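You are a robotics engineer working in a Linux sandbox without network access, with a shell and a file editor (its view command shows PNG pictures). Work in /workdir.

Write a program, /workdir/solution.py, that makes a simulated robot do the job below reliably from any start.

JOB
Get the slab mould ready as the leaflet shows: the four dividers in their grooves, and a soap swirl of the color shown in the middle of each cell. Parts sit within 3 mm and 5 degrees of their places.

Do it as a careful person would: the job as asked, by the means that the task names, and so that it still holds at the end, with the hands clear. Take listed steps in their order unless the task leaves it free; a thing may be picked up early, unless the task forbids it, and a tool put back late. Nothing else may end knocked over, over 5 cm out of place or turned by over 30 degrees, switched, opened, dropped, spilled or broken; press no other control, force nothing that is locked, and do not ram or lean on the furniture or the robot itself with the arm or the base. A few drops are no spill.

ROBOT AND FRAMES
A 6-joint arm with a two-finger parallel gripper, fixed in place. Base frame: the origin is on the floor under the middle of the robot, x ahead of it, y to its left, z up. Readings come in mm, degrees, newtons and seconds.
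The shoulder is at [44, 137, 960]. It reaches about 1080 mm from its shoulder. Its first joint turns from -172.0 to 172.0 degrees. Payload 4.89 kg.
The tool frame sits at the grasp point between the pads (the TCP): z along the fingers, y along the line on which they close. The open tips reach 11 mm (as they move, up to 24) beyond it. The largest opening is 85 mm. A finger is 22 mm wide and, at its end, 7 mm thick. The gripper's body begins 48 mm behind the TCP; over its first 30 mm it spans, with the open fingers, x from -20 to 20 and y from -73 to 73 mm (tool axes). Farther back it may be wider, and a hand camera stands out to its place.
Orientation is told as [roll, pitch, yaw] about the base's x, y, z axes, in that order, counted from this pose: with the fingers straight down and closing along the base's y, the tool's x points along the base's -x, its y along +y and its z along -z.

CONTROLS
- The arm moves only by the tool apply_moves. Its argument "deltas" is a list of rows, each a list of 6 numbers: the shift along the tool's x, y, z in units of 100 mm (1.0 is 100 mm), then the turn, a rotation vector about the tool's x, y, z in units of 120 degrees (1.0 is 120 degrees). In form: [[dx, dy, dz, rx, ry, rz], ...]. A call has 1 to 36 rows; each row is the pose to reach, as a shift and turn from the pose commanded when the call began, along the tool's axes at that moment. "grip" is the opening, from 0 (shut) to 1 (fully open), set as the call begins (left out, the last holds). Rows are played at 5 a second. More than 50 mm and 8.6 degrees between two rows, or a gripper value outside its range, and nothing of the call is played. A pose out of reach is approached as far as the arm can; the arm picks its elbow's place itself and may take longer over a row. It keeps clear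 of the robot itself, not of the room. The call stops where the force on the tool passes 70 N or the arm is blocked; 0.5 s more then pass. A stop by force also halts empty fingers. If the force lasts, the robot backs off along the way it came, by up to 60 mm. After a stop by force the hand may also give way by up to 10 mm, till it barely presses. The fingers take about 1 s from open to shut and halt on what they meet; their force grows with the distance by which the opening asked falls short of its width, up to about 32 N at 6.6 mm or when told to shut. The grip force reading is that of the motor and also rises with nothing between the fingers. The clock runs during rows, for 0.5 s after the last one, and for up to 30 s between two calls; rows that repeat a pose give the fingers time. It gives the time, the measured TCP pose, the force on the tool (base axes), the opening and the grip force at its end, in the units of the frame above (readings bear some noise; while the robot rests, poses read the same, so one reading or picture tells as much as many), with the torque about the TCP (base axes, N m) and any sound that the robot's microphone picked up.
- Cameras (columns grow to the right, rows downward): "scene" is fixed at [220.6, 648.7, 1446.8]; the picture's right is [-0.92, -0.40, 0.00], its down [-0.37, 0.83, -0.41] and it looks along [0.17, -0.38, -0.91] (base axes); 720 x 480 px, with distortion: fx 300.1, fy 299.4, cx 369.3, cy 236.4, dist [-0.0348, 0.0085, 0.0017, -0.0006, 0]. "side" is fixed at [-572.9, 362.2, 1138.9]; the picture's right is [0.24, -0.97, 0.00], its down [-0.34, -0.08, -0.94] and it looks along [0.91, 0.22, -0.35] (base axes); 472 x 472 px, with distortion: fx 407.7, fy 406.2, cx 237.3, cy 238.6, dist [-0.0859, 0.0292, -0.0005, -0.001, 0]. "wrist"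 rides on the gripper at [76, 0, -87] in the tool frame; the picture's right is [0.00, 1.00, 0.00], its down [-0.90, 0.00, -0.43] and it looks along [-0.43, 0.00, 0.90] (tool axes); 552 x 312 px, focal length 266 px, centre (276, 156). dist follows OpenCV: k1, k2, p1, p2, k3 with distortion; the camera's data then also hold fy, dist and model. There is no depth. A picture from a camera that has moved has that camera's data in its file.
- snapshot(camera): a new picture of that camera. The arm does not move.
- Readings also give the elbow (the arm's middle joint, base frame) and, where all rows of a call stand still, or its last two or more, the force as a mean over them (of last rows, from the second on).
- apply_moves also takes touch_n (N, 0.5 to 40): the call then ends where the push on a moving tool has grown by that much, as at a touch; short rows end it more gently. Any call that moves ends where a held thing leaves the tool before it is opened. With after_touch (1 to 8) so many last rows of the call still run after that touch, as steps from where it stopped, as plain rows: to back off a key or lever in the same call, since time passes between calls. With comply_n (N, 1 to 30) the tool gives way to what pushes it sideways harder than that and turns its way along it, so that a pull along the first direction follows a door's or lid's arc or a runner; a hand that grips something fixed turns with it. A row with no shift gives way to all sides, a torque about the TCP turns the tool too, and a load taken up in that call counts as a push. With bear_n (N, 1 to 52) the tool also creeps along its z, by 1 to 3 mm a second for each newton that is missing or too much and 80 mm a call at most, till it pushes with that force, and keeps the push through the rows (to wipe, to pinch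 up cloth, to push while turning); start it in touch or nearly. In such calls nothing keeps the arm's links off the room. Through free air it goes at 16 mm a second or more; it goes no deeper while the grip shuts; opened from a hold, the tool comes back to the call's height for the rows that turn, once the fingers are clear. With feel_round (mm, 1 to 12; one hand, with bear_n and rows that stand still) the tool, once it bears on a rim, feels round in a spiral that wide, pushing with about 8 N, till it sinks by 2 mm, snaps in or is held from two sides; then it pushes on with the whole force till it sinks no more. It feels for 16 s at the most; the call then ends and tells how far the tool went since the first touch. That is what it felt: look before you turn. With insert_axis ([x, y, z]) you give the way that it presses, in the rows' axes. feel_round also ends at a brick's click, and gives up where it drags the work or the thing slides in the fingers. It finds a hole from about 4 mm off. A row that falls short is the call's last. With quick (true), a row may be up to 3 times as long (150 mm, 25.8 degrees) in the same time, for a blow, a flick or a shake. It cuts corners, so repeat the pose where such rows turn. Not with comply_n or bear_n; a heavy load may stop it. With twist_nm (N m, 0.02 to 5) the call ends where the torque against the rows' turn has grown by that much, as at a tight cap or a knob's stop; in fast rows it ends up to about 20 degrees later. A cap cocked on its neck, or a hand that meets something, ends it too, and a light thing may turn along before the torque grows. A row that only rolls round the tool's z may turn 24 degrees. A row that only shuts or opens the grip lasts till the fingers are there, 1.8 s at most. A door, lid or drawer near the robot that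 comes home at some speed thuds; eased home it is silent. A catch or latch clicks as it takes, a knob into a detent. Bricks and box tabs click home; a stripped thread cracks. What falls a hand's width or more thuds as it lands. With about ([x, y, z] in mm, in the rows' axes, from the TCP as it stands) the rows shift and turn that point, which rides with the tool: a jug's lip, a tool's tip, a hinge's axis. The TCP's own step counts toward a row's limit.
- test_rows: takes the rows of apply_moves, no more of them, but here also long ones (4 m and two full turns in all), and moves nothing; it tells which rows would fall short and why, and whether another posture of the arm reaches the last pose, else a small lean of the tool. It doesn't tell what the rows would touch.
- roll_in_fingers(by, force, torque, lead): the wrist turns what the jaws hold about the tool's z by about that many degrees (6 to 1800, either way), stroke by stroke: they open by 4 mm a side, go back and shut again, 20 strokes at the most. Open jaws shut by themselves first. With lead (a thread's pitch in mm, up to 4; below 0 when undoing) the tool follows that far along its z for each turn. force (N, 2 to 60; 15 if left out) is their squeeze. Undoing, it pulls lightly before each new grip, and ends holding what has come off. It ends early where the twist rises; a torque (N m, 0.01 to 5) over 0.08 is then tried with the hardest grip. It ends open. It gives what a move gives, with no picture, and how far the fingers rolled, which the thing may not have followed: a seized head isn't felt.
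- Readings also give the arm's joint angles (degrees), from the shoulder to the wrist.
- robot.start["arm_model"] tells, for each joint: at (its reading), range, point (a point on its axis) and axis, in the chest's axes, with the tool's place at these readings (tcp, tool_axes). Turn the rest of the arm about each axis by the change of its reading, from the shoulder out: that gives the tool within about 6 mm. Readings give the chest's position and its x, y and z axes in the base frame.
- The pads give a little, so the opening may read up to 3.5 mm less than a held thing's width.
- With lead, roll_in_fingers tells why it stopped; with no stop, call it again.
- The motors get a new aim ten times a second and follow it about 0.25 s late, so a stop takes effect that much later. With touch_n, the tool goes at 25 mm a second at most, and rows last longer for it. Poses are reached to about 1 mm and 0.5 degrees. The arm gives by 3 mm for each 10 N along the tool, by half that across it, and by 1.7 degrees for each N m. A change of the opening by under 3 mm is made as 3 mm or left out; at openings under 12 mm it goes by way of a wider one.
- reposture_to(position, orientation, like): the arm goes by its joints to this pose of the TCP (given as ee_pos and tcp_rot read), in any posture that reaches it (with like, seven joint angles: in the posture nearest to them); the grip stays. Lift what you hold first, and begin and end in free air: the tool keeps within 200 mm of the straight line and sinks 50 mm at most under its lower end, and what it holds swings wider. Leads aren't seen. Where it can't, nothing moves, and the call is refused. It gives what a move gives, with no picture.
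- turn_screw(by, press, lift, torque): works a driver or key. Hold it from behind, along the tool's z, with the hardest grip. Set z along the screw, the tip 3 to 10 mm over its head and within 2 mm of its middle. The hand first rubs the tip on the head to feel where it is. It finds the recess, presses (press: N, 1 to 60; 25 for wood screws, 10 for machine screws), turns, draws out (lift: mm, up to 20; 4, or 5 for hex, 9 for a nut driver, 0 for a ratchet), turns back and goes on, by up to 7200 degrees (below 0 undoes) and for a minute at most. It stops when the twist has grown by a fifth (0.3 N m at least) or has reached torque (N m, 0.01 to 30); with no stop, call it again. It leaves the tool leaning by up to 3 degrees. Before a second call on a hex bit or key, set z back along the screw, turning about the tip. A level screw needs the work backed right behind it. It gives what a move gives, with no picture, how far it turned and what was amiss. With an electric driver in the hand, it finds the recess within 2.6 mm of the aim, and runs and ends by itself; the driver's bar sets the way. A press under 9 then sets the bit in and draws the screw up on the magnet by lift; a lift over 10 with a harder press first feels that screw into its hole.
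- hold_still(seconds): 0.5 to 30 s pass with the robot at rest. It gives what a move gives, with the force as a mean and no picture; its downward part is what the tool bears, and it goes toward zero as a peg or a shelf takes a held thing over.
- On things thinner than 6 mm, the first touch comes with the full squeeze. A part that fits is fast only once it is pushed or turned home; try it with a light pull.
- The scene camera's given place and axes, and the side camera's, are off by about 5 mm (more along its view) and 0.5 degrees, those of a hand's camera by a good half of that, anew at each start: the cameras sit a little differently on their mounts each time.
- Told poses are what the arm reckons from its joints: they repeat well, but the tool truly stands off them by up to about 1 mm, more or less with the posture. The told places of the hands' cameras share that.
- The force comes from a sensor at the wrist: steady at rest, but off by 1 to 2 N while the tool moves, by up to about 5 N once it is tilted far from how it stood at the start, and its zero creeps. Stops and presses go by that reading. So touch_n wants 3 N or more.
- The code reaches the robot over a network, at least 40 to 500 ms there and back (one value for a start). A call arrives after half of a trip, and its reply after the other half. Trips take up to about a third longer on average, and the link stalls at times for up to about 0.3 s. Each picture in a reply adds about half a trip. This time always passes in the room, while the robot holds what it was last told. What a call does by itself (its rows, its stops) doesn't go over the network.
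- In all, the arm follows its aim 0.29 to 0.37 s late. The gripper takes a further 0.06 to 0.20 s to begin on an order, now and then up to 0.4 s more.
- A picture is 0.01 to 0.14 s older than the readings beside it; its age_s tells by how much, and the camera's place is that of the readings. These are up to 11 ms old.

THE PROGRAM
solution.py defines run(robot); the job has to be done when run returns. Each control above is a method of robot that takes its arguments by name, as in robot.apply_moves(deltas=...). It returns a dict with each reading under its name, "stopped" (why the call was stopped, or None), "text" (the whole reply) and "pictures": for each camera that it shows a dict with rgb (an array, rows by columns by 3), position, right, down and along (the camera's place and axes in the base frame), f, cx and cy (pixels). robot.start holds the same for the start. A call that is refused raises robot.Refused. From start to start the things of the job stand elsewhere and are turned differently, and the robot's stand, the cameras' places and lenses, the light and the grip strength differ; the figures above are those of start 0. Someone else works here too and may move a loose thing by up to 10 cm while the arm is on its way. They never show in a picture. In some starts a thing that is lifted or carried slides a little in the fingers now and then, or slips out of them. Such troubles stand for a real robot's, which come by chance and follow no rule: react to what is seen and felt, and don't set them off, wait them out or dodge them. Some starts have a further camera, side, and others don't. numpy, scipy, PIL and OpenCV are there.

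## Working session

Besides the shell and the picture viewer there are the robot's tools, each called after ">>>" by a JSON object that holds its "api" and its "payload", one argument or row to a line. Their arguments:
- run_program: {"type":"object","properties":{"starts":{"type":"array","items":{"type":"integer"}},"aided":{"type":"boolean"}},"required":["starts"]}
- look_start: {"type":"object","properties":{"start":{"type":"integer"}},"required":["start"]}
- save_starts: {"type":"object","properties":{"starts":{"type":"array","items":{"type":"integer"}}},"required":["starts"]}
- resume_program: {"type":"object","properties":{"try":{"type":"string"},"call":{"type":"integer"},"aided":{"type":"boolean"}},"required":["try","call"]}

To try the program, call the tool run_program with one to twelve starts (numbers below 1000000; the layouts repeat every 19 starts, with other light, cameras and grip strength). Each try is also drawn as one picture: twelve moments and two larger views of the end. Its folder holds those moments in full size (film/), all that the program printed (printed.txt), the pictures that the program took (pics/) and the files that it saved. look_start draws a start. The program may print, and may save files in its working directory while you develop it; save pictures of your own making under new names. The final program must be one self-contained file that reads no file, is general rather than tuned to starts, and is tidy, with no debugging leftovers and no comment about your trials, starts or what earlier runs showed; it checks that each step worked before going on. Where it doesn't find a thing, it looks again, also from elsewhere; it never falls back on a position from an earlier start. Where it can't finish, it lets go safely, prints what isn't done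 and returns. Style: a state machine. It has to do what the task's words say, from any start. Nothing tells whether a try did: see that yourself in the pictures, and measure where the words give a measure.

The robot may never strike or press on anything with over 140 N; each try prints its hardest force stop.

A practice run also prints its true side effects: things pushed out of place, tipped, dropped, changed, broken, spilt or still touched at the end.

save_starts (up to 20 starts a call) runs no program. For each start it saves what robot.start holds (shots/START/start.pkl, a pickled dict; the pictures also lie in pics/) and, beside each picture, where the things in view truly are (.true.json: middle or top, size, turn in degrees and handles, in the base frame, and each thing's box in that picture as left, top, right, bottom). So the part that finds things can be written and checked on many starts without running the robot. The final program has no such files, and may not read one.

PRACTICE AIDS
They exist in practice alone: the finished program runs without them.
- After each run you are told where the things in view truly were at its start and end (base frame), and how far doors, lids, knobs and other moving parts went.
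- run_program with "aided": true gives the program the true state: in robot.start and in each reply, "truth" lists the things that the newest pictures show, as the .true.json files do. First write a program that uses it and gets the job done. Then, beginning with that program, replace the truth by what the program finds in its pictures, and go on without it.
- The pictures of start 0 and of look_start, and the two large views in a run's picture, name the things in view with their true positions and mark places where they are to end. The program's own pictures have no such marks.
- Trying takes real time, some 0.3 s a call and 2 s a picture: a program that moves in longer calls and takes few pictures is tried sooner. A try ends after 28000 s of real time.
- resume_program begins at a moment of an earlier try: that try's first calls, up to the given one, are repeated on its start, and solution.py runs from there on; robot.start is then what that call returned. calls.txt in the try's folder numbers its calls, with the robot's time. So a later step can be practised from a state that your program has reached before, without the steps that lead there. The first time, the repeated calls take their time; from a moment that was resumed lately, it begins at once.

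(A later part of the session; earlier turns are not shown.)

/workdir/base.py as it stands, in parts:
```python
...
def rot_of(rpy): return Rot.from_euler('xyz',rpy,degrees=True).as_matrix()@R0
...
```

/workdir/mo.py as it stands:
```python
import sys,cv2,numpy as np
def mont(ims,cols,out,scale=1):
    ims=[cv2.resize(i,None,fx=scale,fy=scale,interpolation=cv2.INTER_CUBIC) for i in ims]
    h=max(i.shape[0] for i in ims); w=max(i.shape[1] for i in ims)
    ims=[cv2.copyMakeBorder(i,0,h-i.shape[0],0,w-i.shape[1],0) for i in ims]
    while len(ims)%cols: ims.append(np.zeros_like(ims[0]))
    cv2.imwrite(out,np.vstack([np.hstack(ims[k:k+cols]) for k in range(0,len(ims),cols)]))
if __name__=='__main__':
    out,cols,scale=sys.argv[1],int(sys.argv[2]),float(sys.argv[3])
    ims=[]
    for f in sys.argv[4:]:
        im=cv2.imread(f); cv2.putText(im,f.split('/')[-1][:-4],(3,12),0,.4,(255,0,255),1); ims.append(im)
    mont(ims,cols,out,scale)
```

View /workdir/v/a.png

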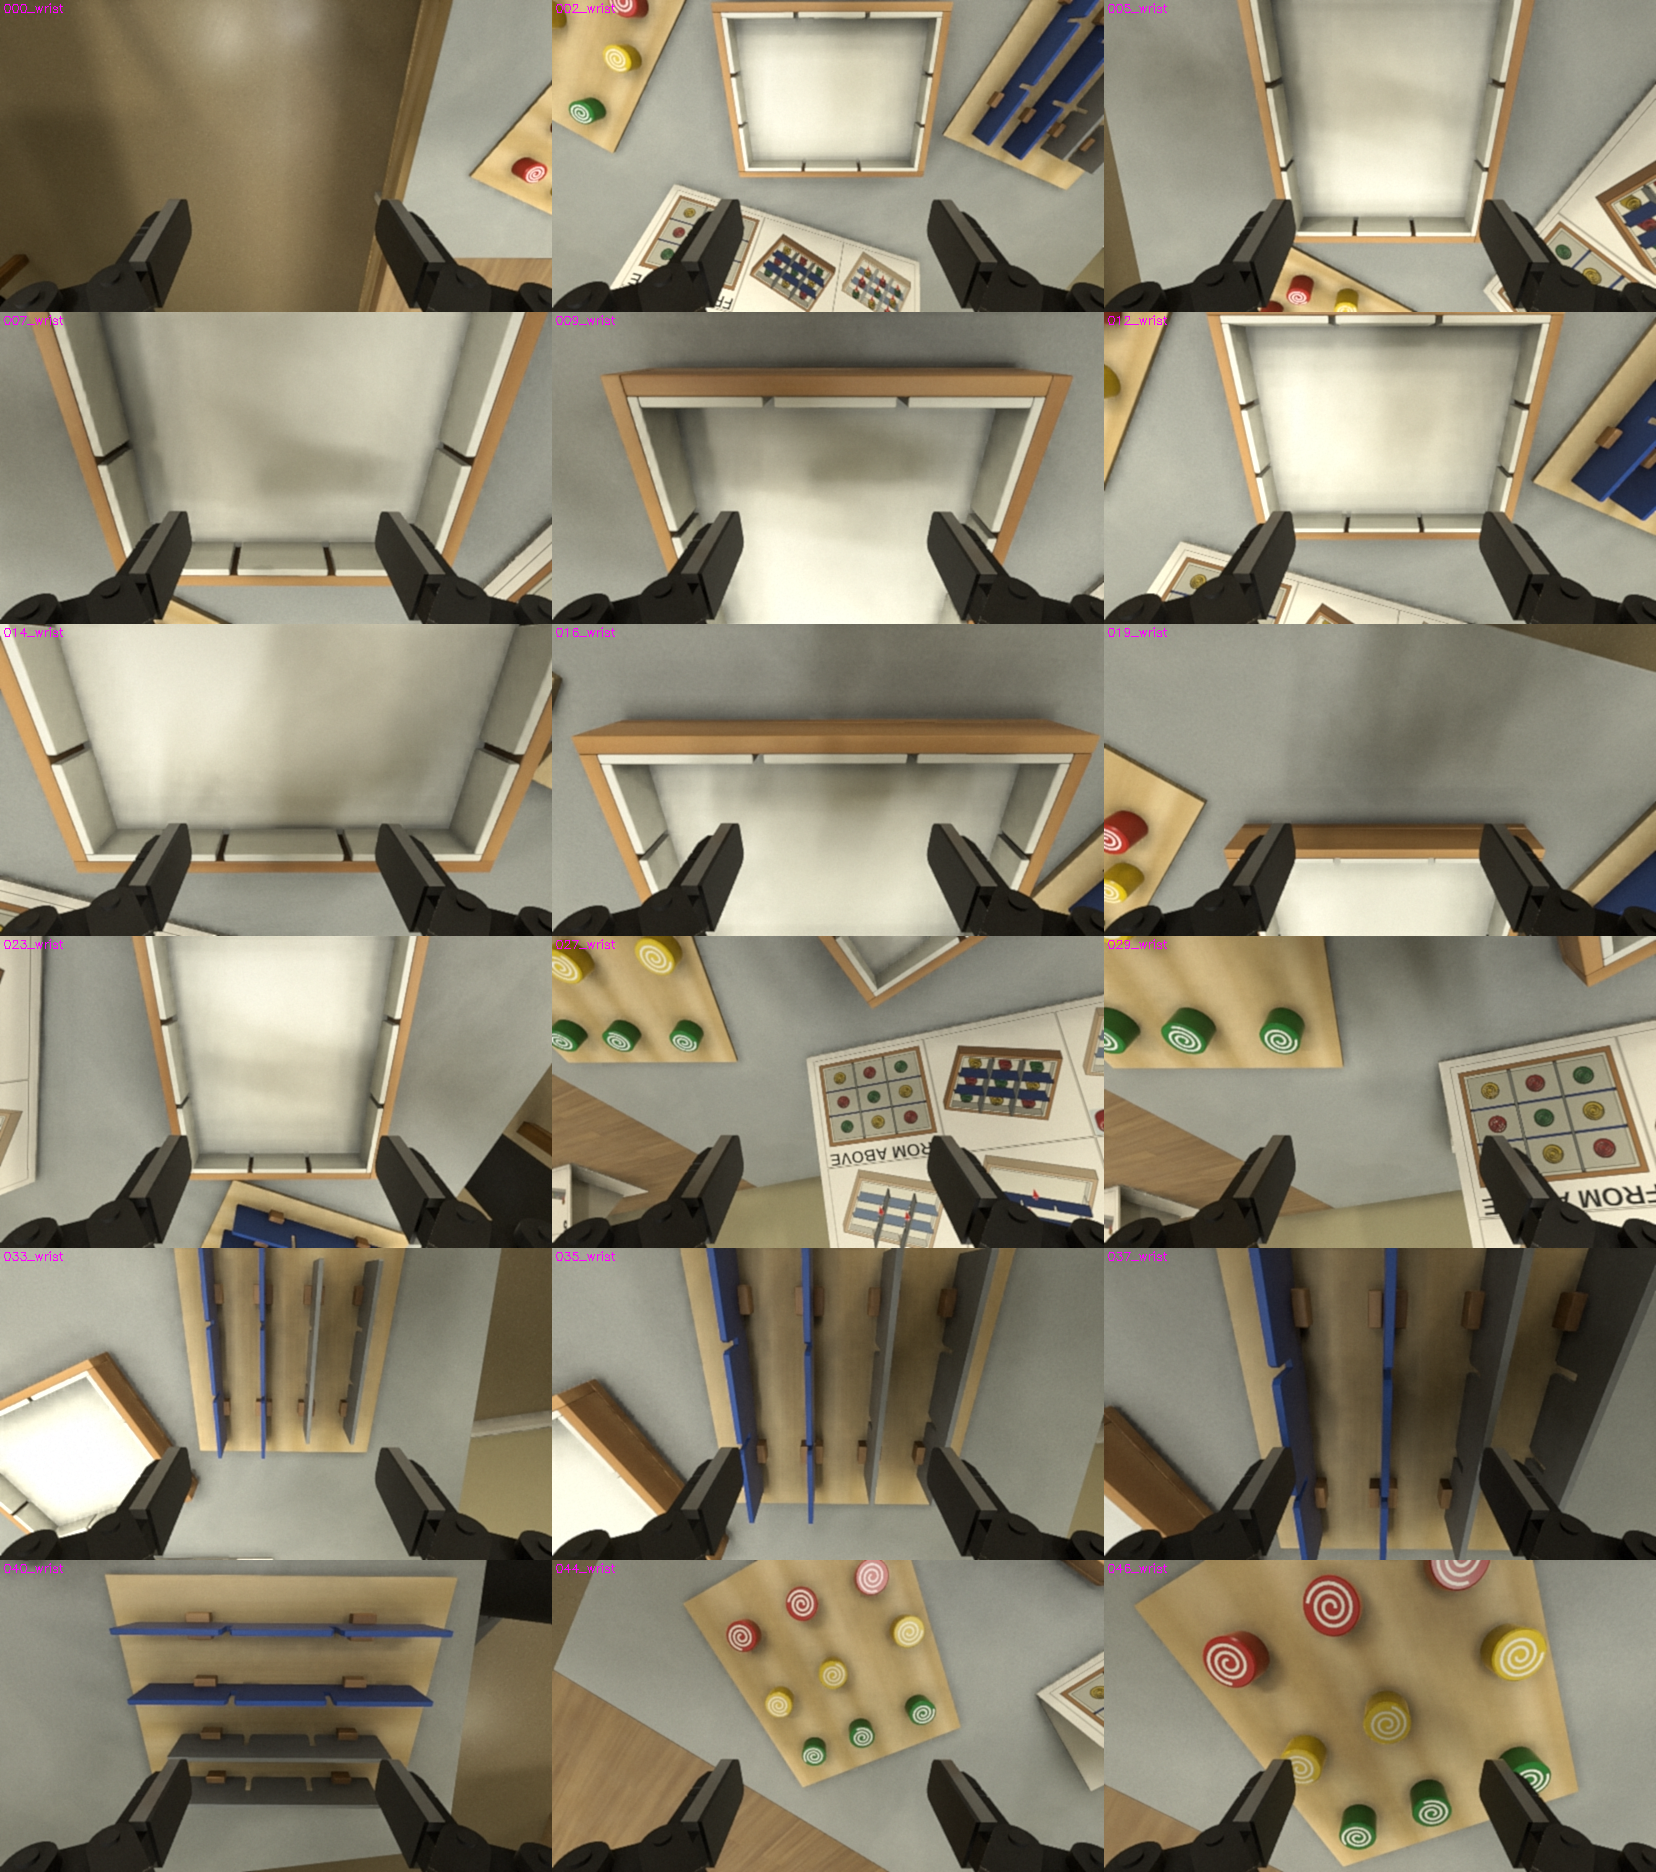

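```bash
cd /workdir; python3 - <<'E'
import cv2,numpy as np
from mo import mont
P='runs/003_start0/pics/'
a=cv2.imread(P+'029_wrist.png')[90:300,320:552]; a=cv2.rotate(a,cv2.ROTATE_180)
b=cv2.imread(P+'027_wrist.png')[60:312,245:552]; b=cv2.rotate(b,cv2.ROTATE_180)
mont([a,b],2,'v/a.png',3.2)
E
```

```text
(no output)
```

View /workdir/v/a.png

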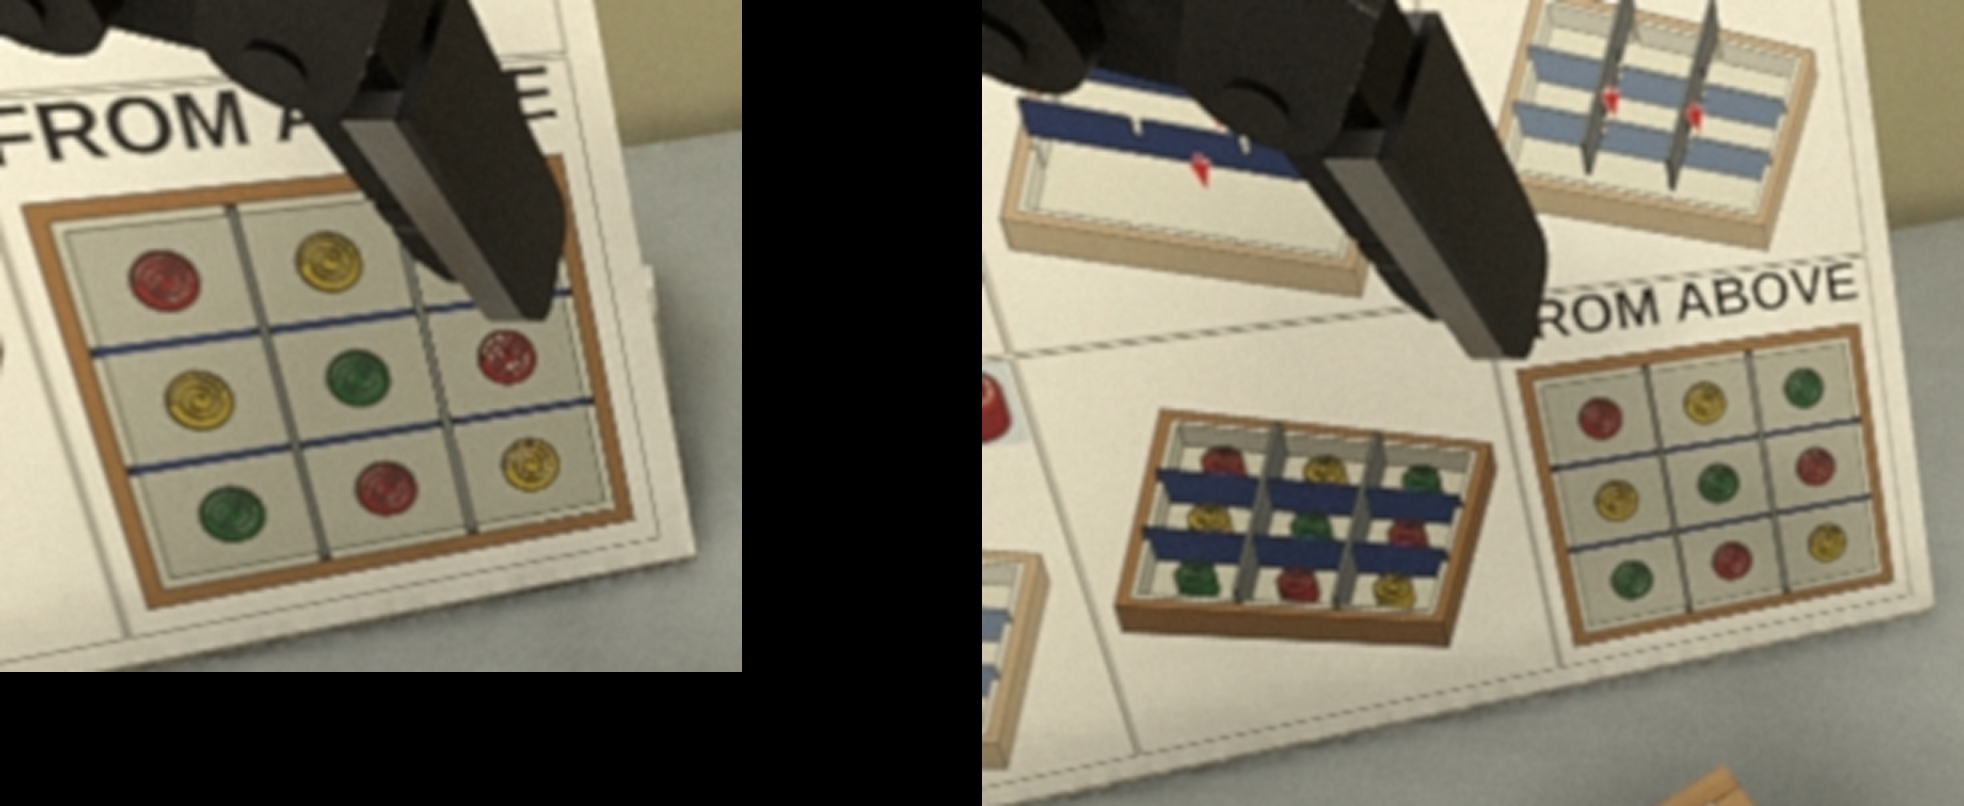

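```bash
cd /workdir; python3 - <<'E'
import cv2,numpy as np,pickle
from mo import mont
def load(i): return pickle.load(open(f'shots/{i}/start.pkl','rb'))
# crops around the plan panel
C={0:('scene',228,450),1:('scene',168,155),2:('side',440,270),3:('scene',123,355),4:('scene',350,40),5:('scene',112,178),6:('side',410,295),7:('scene',222,215),8:('scene',262,420),9:('scene',487,295),10:('scene',125,345),11:('scene',213,150),12:('scene',333,455),13:('scene',75,175),14:('scene',490,203),15:('scene',82,315),16:('side',400,270),17:('scene',127,365),18:('scene',666,260)}
ims=[]
for i,(c,x,y) in C.items():
    im=cv2.copyMakeBorder(load(i)['pictures'][c]['rgb'][...,::-1],80,80,80,80,0)
    s=im[y+15:y+145,x+15:x+145]; s=cv2.resize(s,None,fx=2.6,fy=2.6,interpolation=cv2.INTER_CUBIC)
    cv2.putText(s,str(i),(5,25),0,1,(255,0,255),2); ims.append(s)
mont(ims,5,'v/a.png')
E
```

```text
(no output)
```

View /workdir/v/a.png

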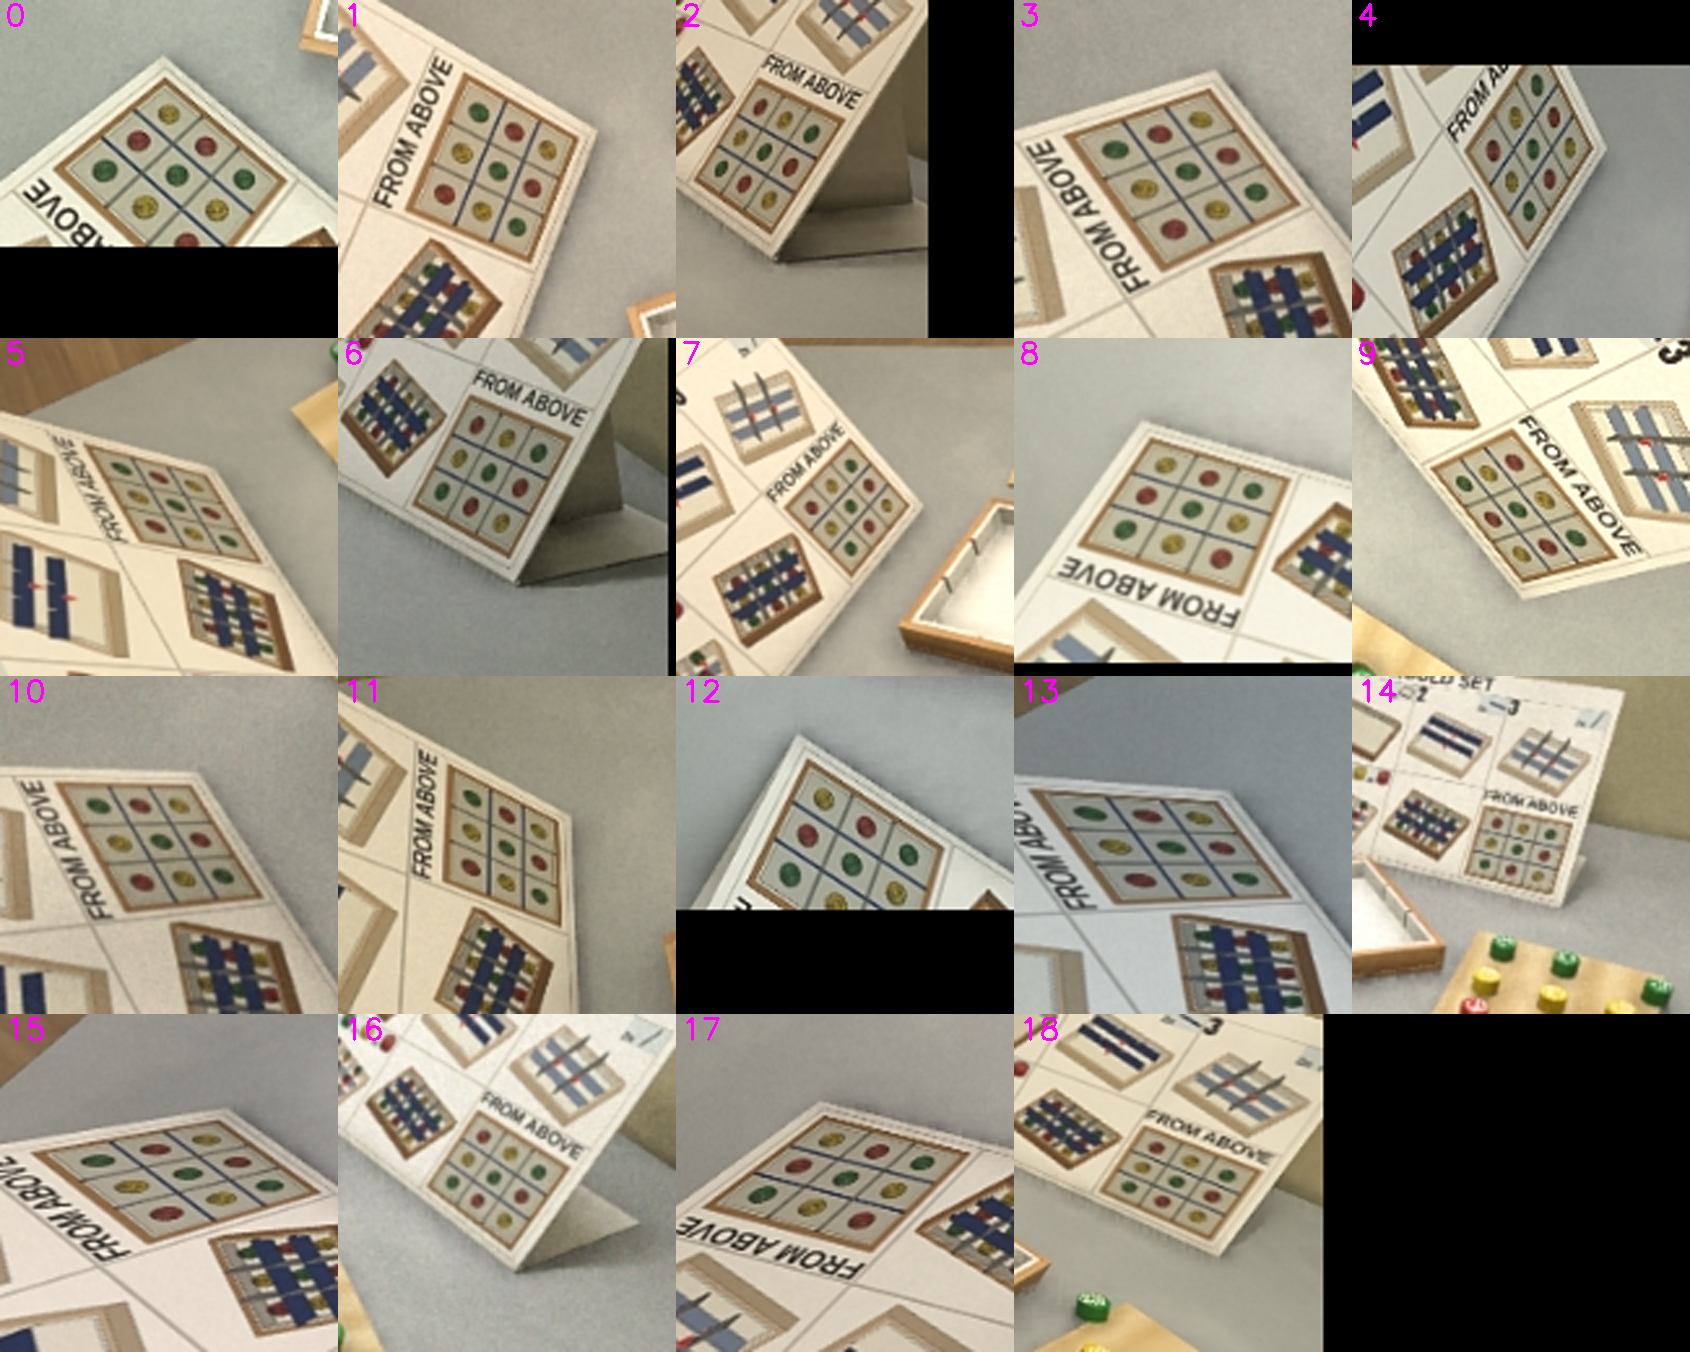

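```bash
cd /workdir; python3 - <<'E'
import cv2,numpy as np
from mo import mont
P='runs/003_start0/pics/'
def c(n,x,y,w=130,h=80): return cv2.imread(P+n+'_wrist.png')[y:y+h,x:x+w]
mont([c('009',170,50),c('009',310,50),c('009',410,50),c('007',60,100),c('007',400,100),c('007',210,205),c('014',20,90),c('014',205,190),c('016',170,90),c('040',100,40),c('040',200,100),c('040',210,180),c('037',120,80),c('037',220,80),c('037',400,80)],3,'v/a.png',4.5)
E
```

```text
(no output)
```

View /workdir/v/a.png

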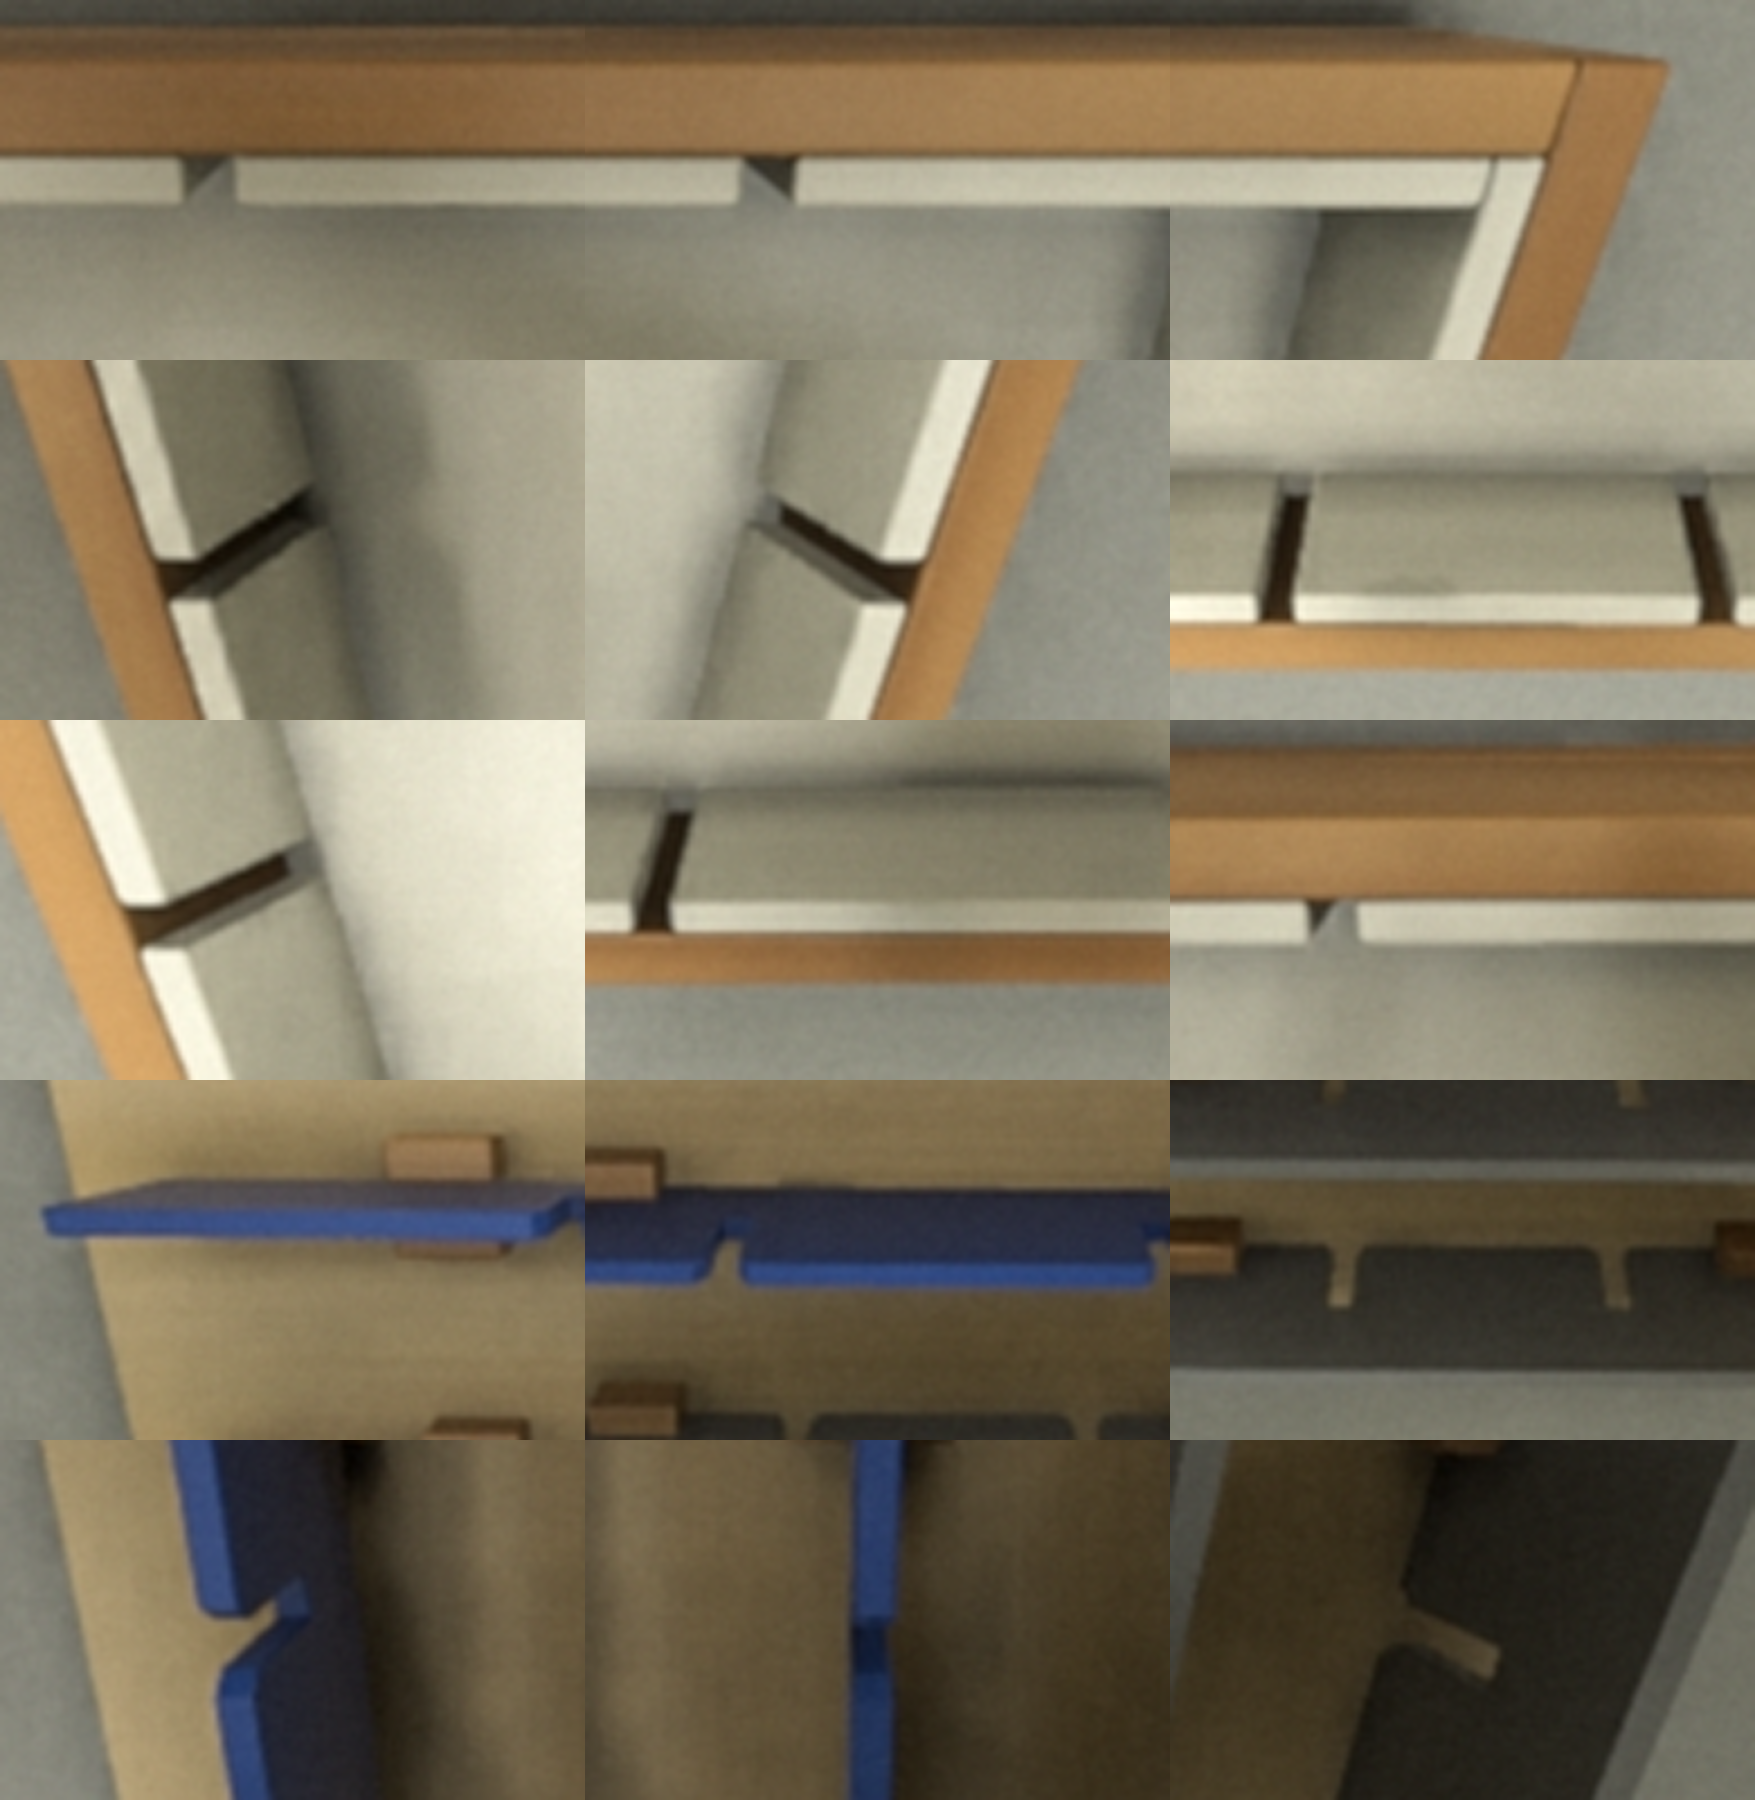

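```bash
cd /workdir; cat > meas.py <<'E'
import pickle,cv2,numpy as np,glob
from scipy.ndimage import map_coordinates, gaussian_filter1d
def proj(p,X):
    d=X-p['position']; z=d@p['along']
    return np.stack([p['cx']+p['f']*(d@p['right'])/z,p['cy']+p['f']*(d@p['down'])/z],-1)
def samp(p,X):
    uv=proj(p,X)
    return np.stack([map_coordinates(p['rgb'][...,k].astype(float),[uv[...,1]-.5,uv[...,0]-.5],order=1,cval=np.nan) for k in range(3)],-1)
c=np.array([265,642,777.]); y=np.radians(13); u=np.array([np.cos(y),np.sin(y),0]); v=np.array([-np.sin(y),np.cos(y),0])
def edges(p,A,d,t,w):
    s=np.mean([samp(p,A+t[:,None]*d+k*w) for k in np.linspace(-3,3,13)],0)
    g=np.linalg.norm(gaussian_filter1d(s,3,axis=0,order=1),axis=1); g=np.nan_to_num(g)
    return [round(t[i],1) for i in range(1,len(t)-1) if g[i]>g[i-1] and g[i]>g[i+1] and g[i]>1.2]
if __name__=='__main__':
  for f in sorted(glob.glob('runs/003_start0/0[0-8]*.pkl')):
    p=pickle.load(open(f,'rb'))['pictures']['wrist']
    t=np.arange(-135,135,.1)
    print(f)
    for name,A,d,w in(('along u',c+10*v,u,v),('along v',c+10*u,v,u),('along v',c-60*u,v,u),('along v',c+60*u,v,u)):
        print('  ',name,[float(x) for x in edges(p,A,d,t,w)])
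    for name,A,d,w in(('groove +u',c+111*u,v,u*.2),('groove -u',c-111*u,v,u*.2),('groove +v',c+90*v,u,v*.2),('groove -v',c-90*v,u,v*.2)):
        print('  ',name,[float(x) for x in edges(p,A,d,t,w) if abs(x)<50])
E
python3 meas.py
```

```text
runs/003_start0/00_mould.pkl
   along u [-126.5, -117.6, -112.7, -104.4, 97.0, 104.8, 109.6, 118.3]
   along v [-101.2, -94.2, -92.3, -87.5, -70.9, 71.0, 76.6, 88.5, 93.0, 102.1]
   along v [-101.2, -94.2, -92.3, -86.8, 71.0, 75.4, 88.4, 93.0]
   along v [-101.2, -93.4, -91.6, -87.0, -70.9, 76.7, 88.5, 93.0, 96.1, 102.2]
   groove +u [-26.4]
   groove -u [-32.2, -29.8, 26.4, 30.4]
   groove +v [-43.2, -39.3, 30.6, 34.6]
   groove -v [-43.0, -38.1, 30.8, 35.8]
runs/003_start0/01_mould.pkl
   along u [85.6, 89.2, 109.1, 114.4, 117.0, 123.7]
   along v [-98.7, -91.2, -89.4, -84.8, 77.2, 80.7, 91.4, 96.0, 105.0]
   along v [-98.3, -90.9, -89.4, -84.8, -75.6, -71.3, 76.0, 77.3, 80.9, 91.0, 95.7, 104.6]
   along v [-98.5, -91.6, -89.5, -84.8, -74.9, -61.8, 76.5, 81.5, 91.6, 96.3, 105.0]
   groove +u [-28.7, -24.6, 31.1, 35.6]
   groove -u []
   groove +v [-39.9, -34.9, 33.4, 37.5]
   groove -v [-39.0, -33.5, -31.8, 20.6, 35.3, 40.4]
runs/003_start0/02_mould.pkl
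   along u [84.2, 87.0, 108.1, 113.1, 115.0, 122.5]
   along v [-97.9, -90.2, -89.1, -84.7, -71.6, -70.0, -67.3, -56.5, 72.6, 75.1, 78.7, 90.9, 95.7, 96.7, 104.6]
   along v []
   along v [-98.1, -90.5, -89.2, -84.6, -69.7, -66.7, -55.6, 72.3, 75.4, 91.2, 95.9, 97.1, 104.8]
   groove +u [-28.9, -24.1, 31.0, 35.7]
   groove -u []
   groove +v [33.2, 35.7, 38.3, 40.0]
   groove -v [-12.5, 12.6, 39.8]
runs/003_start0/03_mould.pkl
   along u [-130.3, -128.6, -126.1, -122.7, -115.0, -113.9, -109.5]
   along v [-123.8, -120.0, -88.4, -86.3, -80.8, -78.4, -66.1, -58.2, 75.6, 77.6, 90.7, 93.4, 102.4, 134.1]
   along v [-98.5, -90.9, -89.7, -85.3, -70.1, -67.3, -66.2, 72.2, 74.8, 90.6, 95.4, 104.3]
   along v []
   groove +u []
   groove -u [-29.9, -28.3, -24.5, 29.8, 33.5, 35.3]
   groove +v [-41.2, -35.8, -30.5, -24.4, -12.4, 35.2]
   groove -v [-46.0, -39.6, -34.5, -18.6, -9.0, -6.6, 37.8]
runs/003_start0/04_mould.pkl
   along u [-126.3, -119.2, -117.4, -112.7, -104.9, -100.6, -97.7, 93.8, 104.9, 109.9, 111.6, 118.5]
   along v [-92.6, -88.0, -86.0, -84.5, -83.6, -72.8, 64.6, 70.4, 76.0, 88.8, 92.7, 102.5]
   along v [-92.7, -88.1, -86.4, -84.8, -83.1, -72.9, -71.6, 70.3, 76.8, 88.8, 92.6, 101.4]
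   along v [-92.2, -87.9, -86.0, -84.6, -83.6, -71.3, 64.7, 69.1, 88.1, 92.8, 101.6]
   groove +u [33.3]
   groove -u [-33.2, -30.0, -28.2, 25.8, 30.7]
   groove +v [-43.1, -38.9, 31.1, 35.1]
   groove -v [-43.0, -37.9, 30.8, 35.7]
runs/003_start0/05_mould.pkl
   along u [-118.7, -117.5, -112.7, -95.0, -93.3, -91.2, 81.7, 84.0, 86.0, 88.4, 104.0, 108.9, 110.0, 117.8]
   along v [66.7, 68.7, 73.8, 87.6, 92.4, 101.4]
   along v [66.4, 96.6, 101.1]
   along v [66.5, 68.6, 69.7, 110.9, 112.3, 114.9, 116.6, 119.4, 121.4]
   groove +u []
   groove -u [26.1, 29.3, 31.2, 38.0]
   groove +v [-43.9, -38.9, 30.0, 34.7, 48.7]
   groove -v []
runs/003_start0/06_mould.pkl
   along u [-134.4, -103.1, -94.0, -91.4, -77.7, 65.5, 77.1, 118.8, 123.7]
   along v [-109.7, -108.8, -102.1, -94.3, -93.1, -88.5]
   along v [-109.8, -108.0, -106.2, -102.4, -93.2, -88.7, -83.6, -53.6, -27.5, -25.1, -23.0, -21.3, -19.0]
   along v [-110.8, -109.7, -108.2, -102.0, -94.0, -92.8, -88.3, -53.2, -52.1, -49.9, -47.5, -8.4, -4.8, -1.3, 0.8]
   groove +u [1.2]
   groove -u [-34.9, -33.1, -29.8, -7.2]
   groove +v []
   groove -v [-43.1, -37.9, 30.4, 32.6, 34.6, 35.9]
runs/003_start0/07_mould.pkl
   along u []
   along v [-125.7, -122.2, -102.6, -95.0, -93.0, -88.9]
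   along v [-126.4, -122.3, -121.0, -102.7, -95.1, -93.1, -89.0]
   along v [-128.8, -125.8, -122.0, -102.5, -95.0, -92.9, -88.9]
   groove +u [-6.7, -4.1]
   groove -u [-27.2]
   groove +v []
   groove -v [-43.1, -41.8, -37.4, 30.4, 36.6]
runs/003_start0/08_mould.pkl
   along u [-134.1, -124.4, -115.1, -109.9, -89.8]
   along v [-105.4, -98.2, -96.5, -92.0, 70.6, 73.4, 75.7, 84.0, 88.7, 97.6]
   along v [-105.7, -98.7, -96.7, -92.3, -77.8, 70.5, 78.5, 83.9, 88.7, 97.6]
   along v [-105.3, -97.9, -96.3, -91.8, -86.0, -81.8, -78.6, 68.9, 71.2, 73.4, 78.2, 84.0, 88.7, 97.4]
   groove +u []
   groove -u [-36.1, -31.8, 23.8, 27.8]
   groove +v []
   groove -v [-37.4, -32.7, 34.1, 36.2, 39.4]
```

```bash
cd /workdir; cat > tr.py <<'E'
import json,glob,pickle,numpy as np
def load(i): return pickle.load(open(f'shots/{i}/start.pkl','rb'))
def truth(i):
    out=[]
    for f in sorted(glob.glob(f'shots/{i}/pics/*.true.json')):
        for x in json.load(open(f))['things']:
            if not any(x['name']==o['name'] and x['centre']==o['centre'] for o in out): out.append(x)
    return out
if __name__=='__main__':
  for i in range(19):
    T=truth(i); S=[t for t in T if 'soap' in t['name']]
    P=np.array([s['centre'] for s in S]); D=np.linalg.norm(P[:,None,:2]-P[None,:,:2],axis=2)+np.eye(len(P))*999
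    m=[t for t in T if t['name']=='slab mould'][0]; y=np.radians(m['yaw']); u=np.array([np.cos(y),np.sin(y)]); v=np.array([-u[1],u[0]])
    d=P[:,:2]-m['centre'][:2]; dm=np.hypot(np.maximum(abs(d@u)-123,0),np.maximum(abs(d@v)-102,0))
    print(i,len(S),'min gap',D.min().round(),'max reach',np.hypot(P[:,0]-60,P[:,1]).max().round(),'to mould',dm.min().round(),[(s['name'][:3],s['centre'][2],s['tilt']) for s in S if s['tilt'] or s['centre'][2]!=757], [t['tilt'] for t in T if 'divider' in t['name']])
E
python3 tr.py
```

```text
0 9 min gap 62.0 max reach 916.0 to mould 95.0 [] [0, 0, 0, 0]
1 9 min gap 63.0 max reach 988.0 to mould 92.0 [] [0, 0, 0, 0]
2 9 min gap 55.0 max reach 978.0 to mould 73.0 [] [0, 0, 0, 0, 0]
3 9 min gap 62.0 max reach 950.0 to mould 155.0 [] [0, 0, 0, 0]
4 9 min gap 56.0 max reach 972.0 to mould 84.0 [('gre', 755.0, 19)] [0, 0, 0, 0, 0]
5 9 min gap 56.0 max reach 925.0 to mould 116.0 [('gre', 755.0, 17), ('red', 755.0, 21)] [0, 0, 0, 0, 0]
6 9 min gap 57.0 max reach 829.0 to mould 76.0 [('gre', 755.0, 19), ('red', 755.0, 20)] [0, 0, 0, 0]
7 9 min gap 63.0 max reach 866.0 to mould 84.0 [] [0, 0, 0, 0]
8 9 min gap 62.0 max reach 913.0 to mould 68.0 [] [0, 0, 0, 0, 0]
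9 9 min gap 67.0 max reach 900.0 to mould 122.0 [] [0, 0, 0, 0, 0]
10 9 min gap 58.0 max reach 715.0 to mould 85.0 [] [0, 0, 0, 0]
11 9 min gap 62.0 max reach 904.0 to mould 61.0 [] [0, 0, 0, 0]
12 9 min gap 62.0 max reach 833.0 to mould 71.0 [('red', 755.0, 22)] [0, 0, 0, 0]
13 9 min gap 63.0 max reach 851.0 to mould 153.0 [('yel', 756.0, 23)] [0, 0, 0, 0]
14 9 min gap 66.0 max reach 853.0 to mould 60.0 [] [0, 0, 0, 0, 0]
15 9 min gap 62.0 max reach 723.0 to mould 114.0 [] [0, 0, 0, 0]
16 9 min gap 62.0 max reach 863.0 to mould 80.0 [] [0, 0, 0, 0]
17 9 min gap 67.0 max reach 940.0 to mould 67.0 [('gre', 756.0, 25)] [0, 0, 0, 0, 0]
18 9 min gap 63.0 max reach 760.0 to mould 56.0 [('gre', 755.0, 18), ('red', 755.0, 22)] [0, 0, 0, 0, 0]
```

```bash
cd /workdir; cat > fit1.py <<'E'
import pickle,cv2,numpy as np,glob,re
from scipy.ndimage import map_coordinates, gaussian_filter1d
from scipy.optimize import least_squares
from scipy.spatial.transform import Rotation as Rot
from base import rot_of
np.set_printoptions(precision=3,suppress=True,linewidth=170)
L=[l for l in open('runs/003_start0/printed.txt') if l.startswith('go')]
pics=[pickle.load(open(f,'rb'))['pictures']['wrist'] for f in sorted(glob.glob('runs/003_start0/*.pkl'))]
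idx=[0,1,2,3,4,5,6,7,9,11,12,14,15,16,17,19,20]
for p,i in zip(pics,idx):
    g=re.findall(r'\[([^\]]*)\]',L[i]); ee=np.array(eval(g[1])); R=rot_of(eval(g[2]))
    C=np.stack([p['right'],p['down'],p['along']],1)
    print(R.T@(p['position']-ee),(R.T@C)[:,2],(R.T@C)[:,0],C.T@(ee-p['position']),p['age_s'])
E
python3 fit1.py
```

```text
[ 76.49    0.163 -86.9  ] [-0.431 -0.001  0.903] [-0.     1.     0.001] [ -0.07   31.617 111.367] 0.036
[ 76.437  -0.073 -87.   ] [-0.431 -0.001  0.902] [-0.001  1.     0.001] [  0.204  31.422 111.471] 0.024
[ 76.557  -0.298 -86.7  ] [-0.431  0.     0.903] [-0.  1. -0.] [  0.287  31.756 111.219] 0.032
[ 76.405  -0.148 -87.033] [-0.43  -0.     0.903] [0.    1.    0.001] [  0.188  31.532 111.428] 0.017
[ 76.317   0.172 -86.9  ] [-0.43  -0.001  0.903] [0.001 1.    0.001] [ -0.134  31.56  111.262] 0.038
[ 76.52    0.629 -87.   ] [-0.43  -0.001  0.903] [0.    1.    0.001] [ -0.537  31.736 111.443] 0.013
[ 76.413   0.283 -86.834] [-0.429  0.     0.903] [-0.     1.    -0.001] [ -0.326  31.778 111.215] 0.022
[ 76.654   0.134 -86.534] [-0.429  0.     0.903] [-0.  1. -0.] [ -0.16   32.096 111.052] 0.03
[ 76.145   0.03  -86.8  ] [-0.43   0.001  0.903] [ 0.     1.    -0.001] [ -0.144  31.399 111.12 ] 0.036
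[ 76.497   0.183 -87.011] [-0.431 -0.     0.902] [0.    1.    0.001] [ -0.141  31.523 111.492] 0.026
[ 76.743   0.057 -87.125] [-0.431 -0.     0.902] [0.001 1.    0.001] [ -0.043  31.746 111.678] 0.044
[ 76.548  -0.087 -86.667] [-0.43  -0.001  0.903] [0.    1.    0.001] [  0.134  31.822 111.176] 0.03
[ 76.698   0.191 -86.666] [-0.429 -0.     0.903] [0. 1. 0.] [ -0.186  32.056 111.2  ] 0.038
[ 76.698   0.191 -86.666] [-0.43  -0.001  0.903] [0.    1.    0.001] [ -0.145  32.025 111.219] 0.013
[ 76.421   0.623 -86.767] [-0.429 -0.001  0.903] [-0.     1.     0.001] [ -0.57   31.737 111.182] 0.034
[ 76.67   -0.051 -86.934] [-0.43  -0.001  0.903] [-0.     1.     0.001] [  0.155  31.799 111.462] 0.042
[ 76.658  -0.192 -86.934] [-0.431 -0.001  0.903] [0.001 1.    0.001] [  0.234  31.763 111.467] 0.018
```

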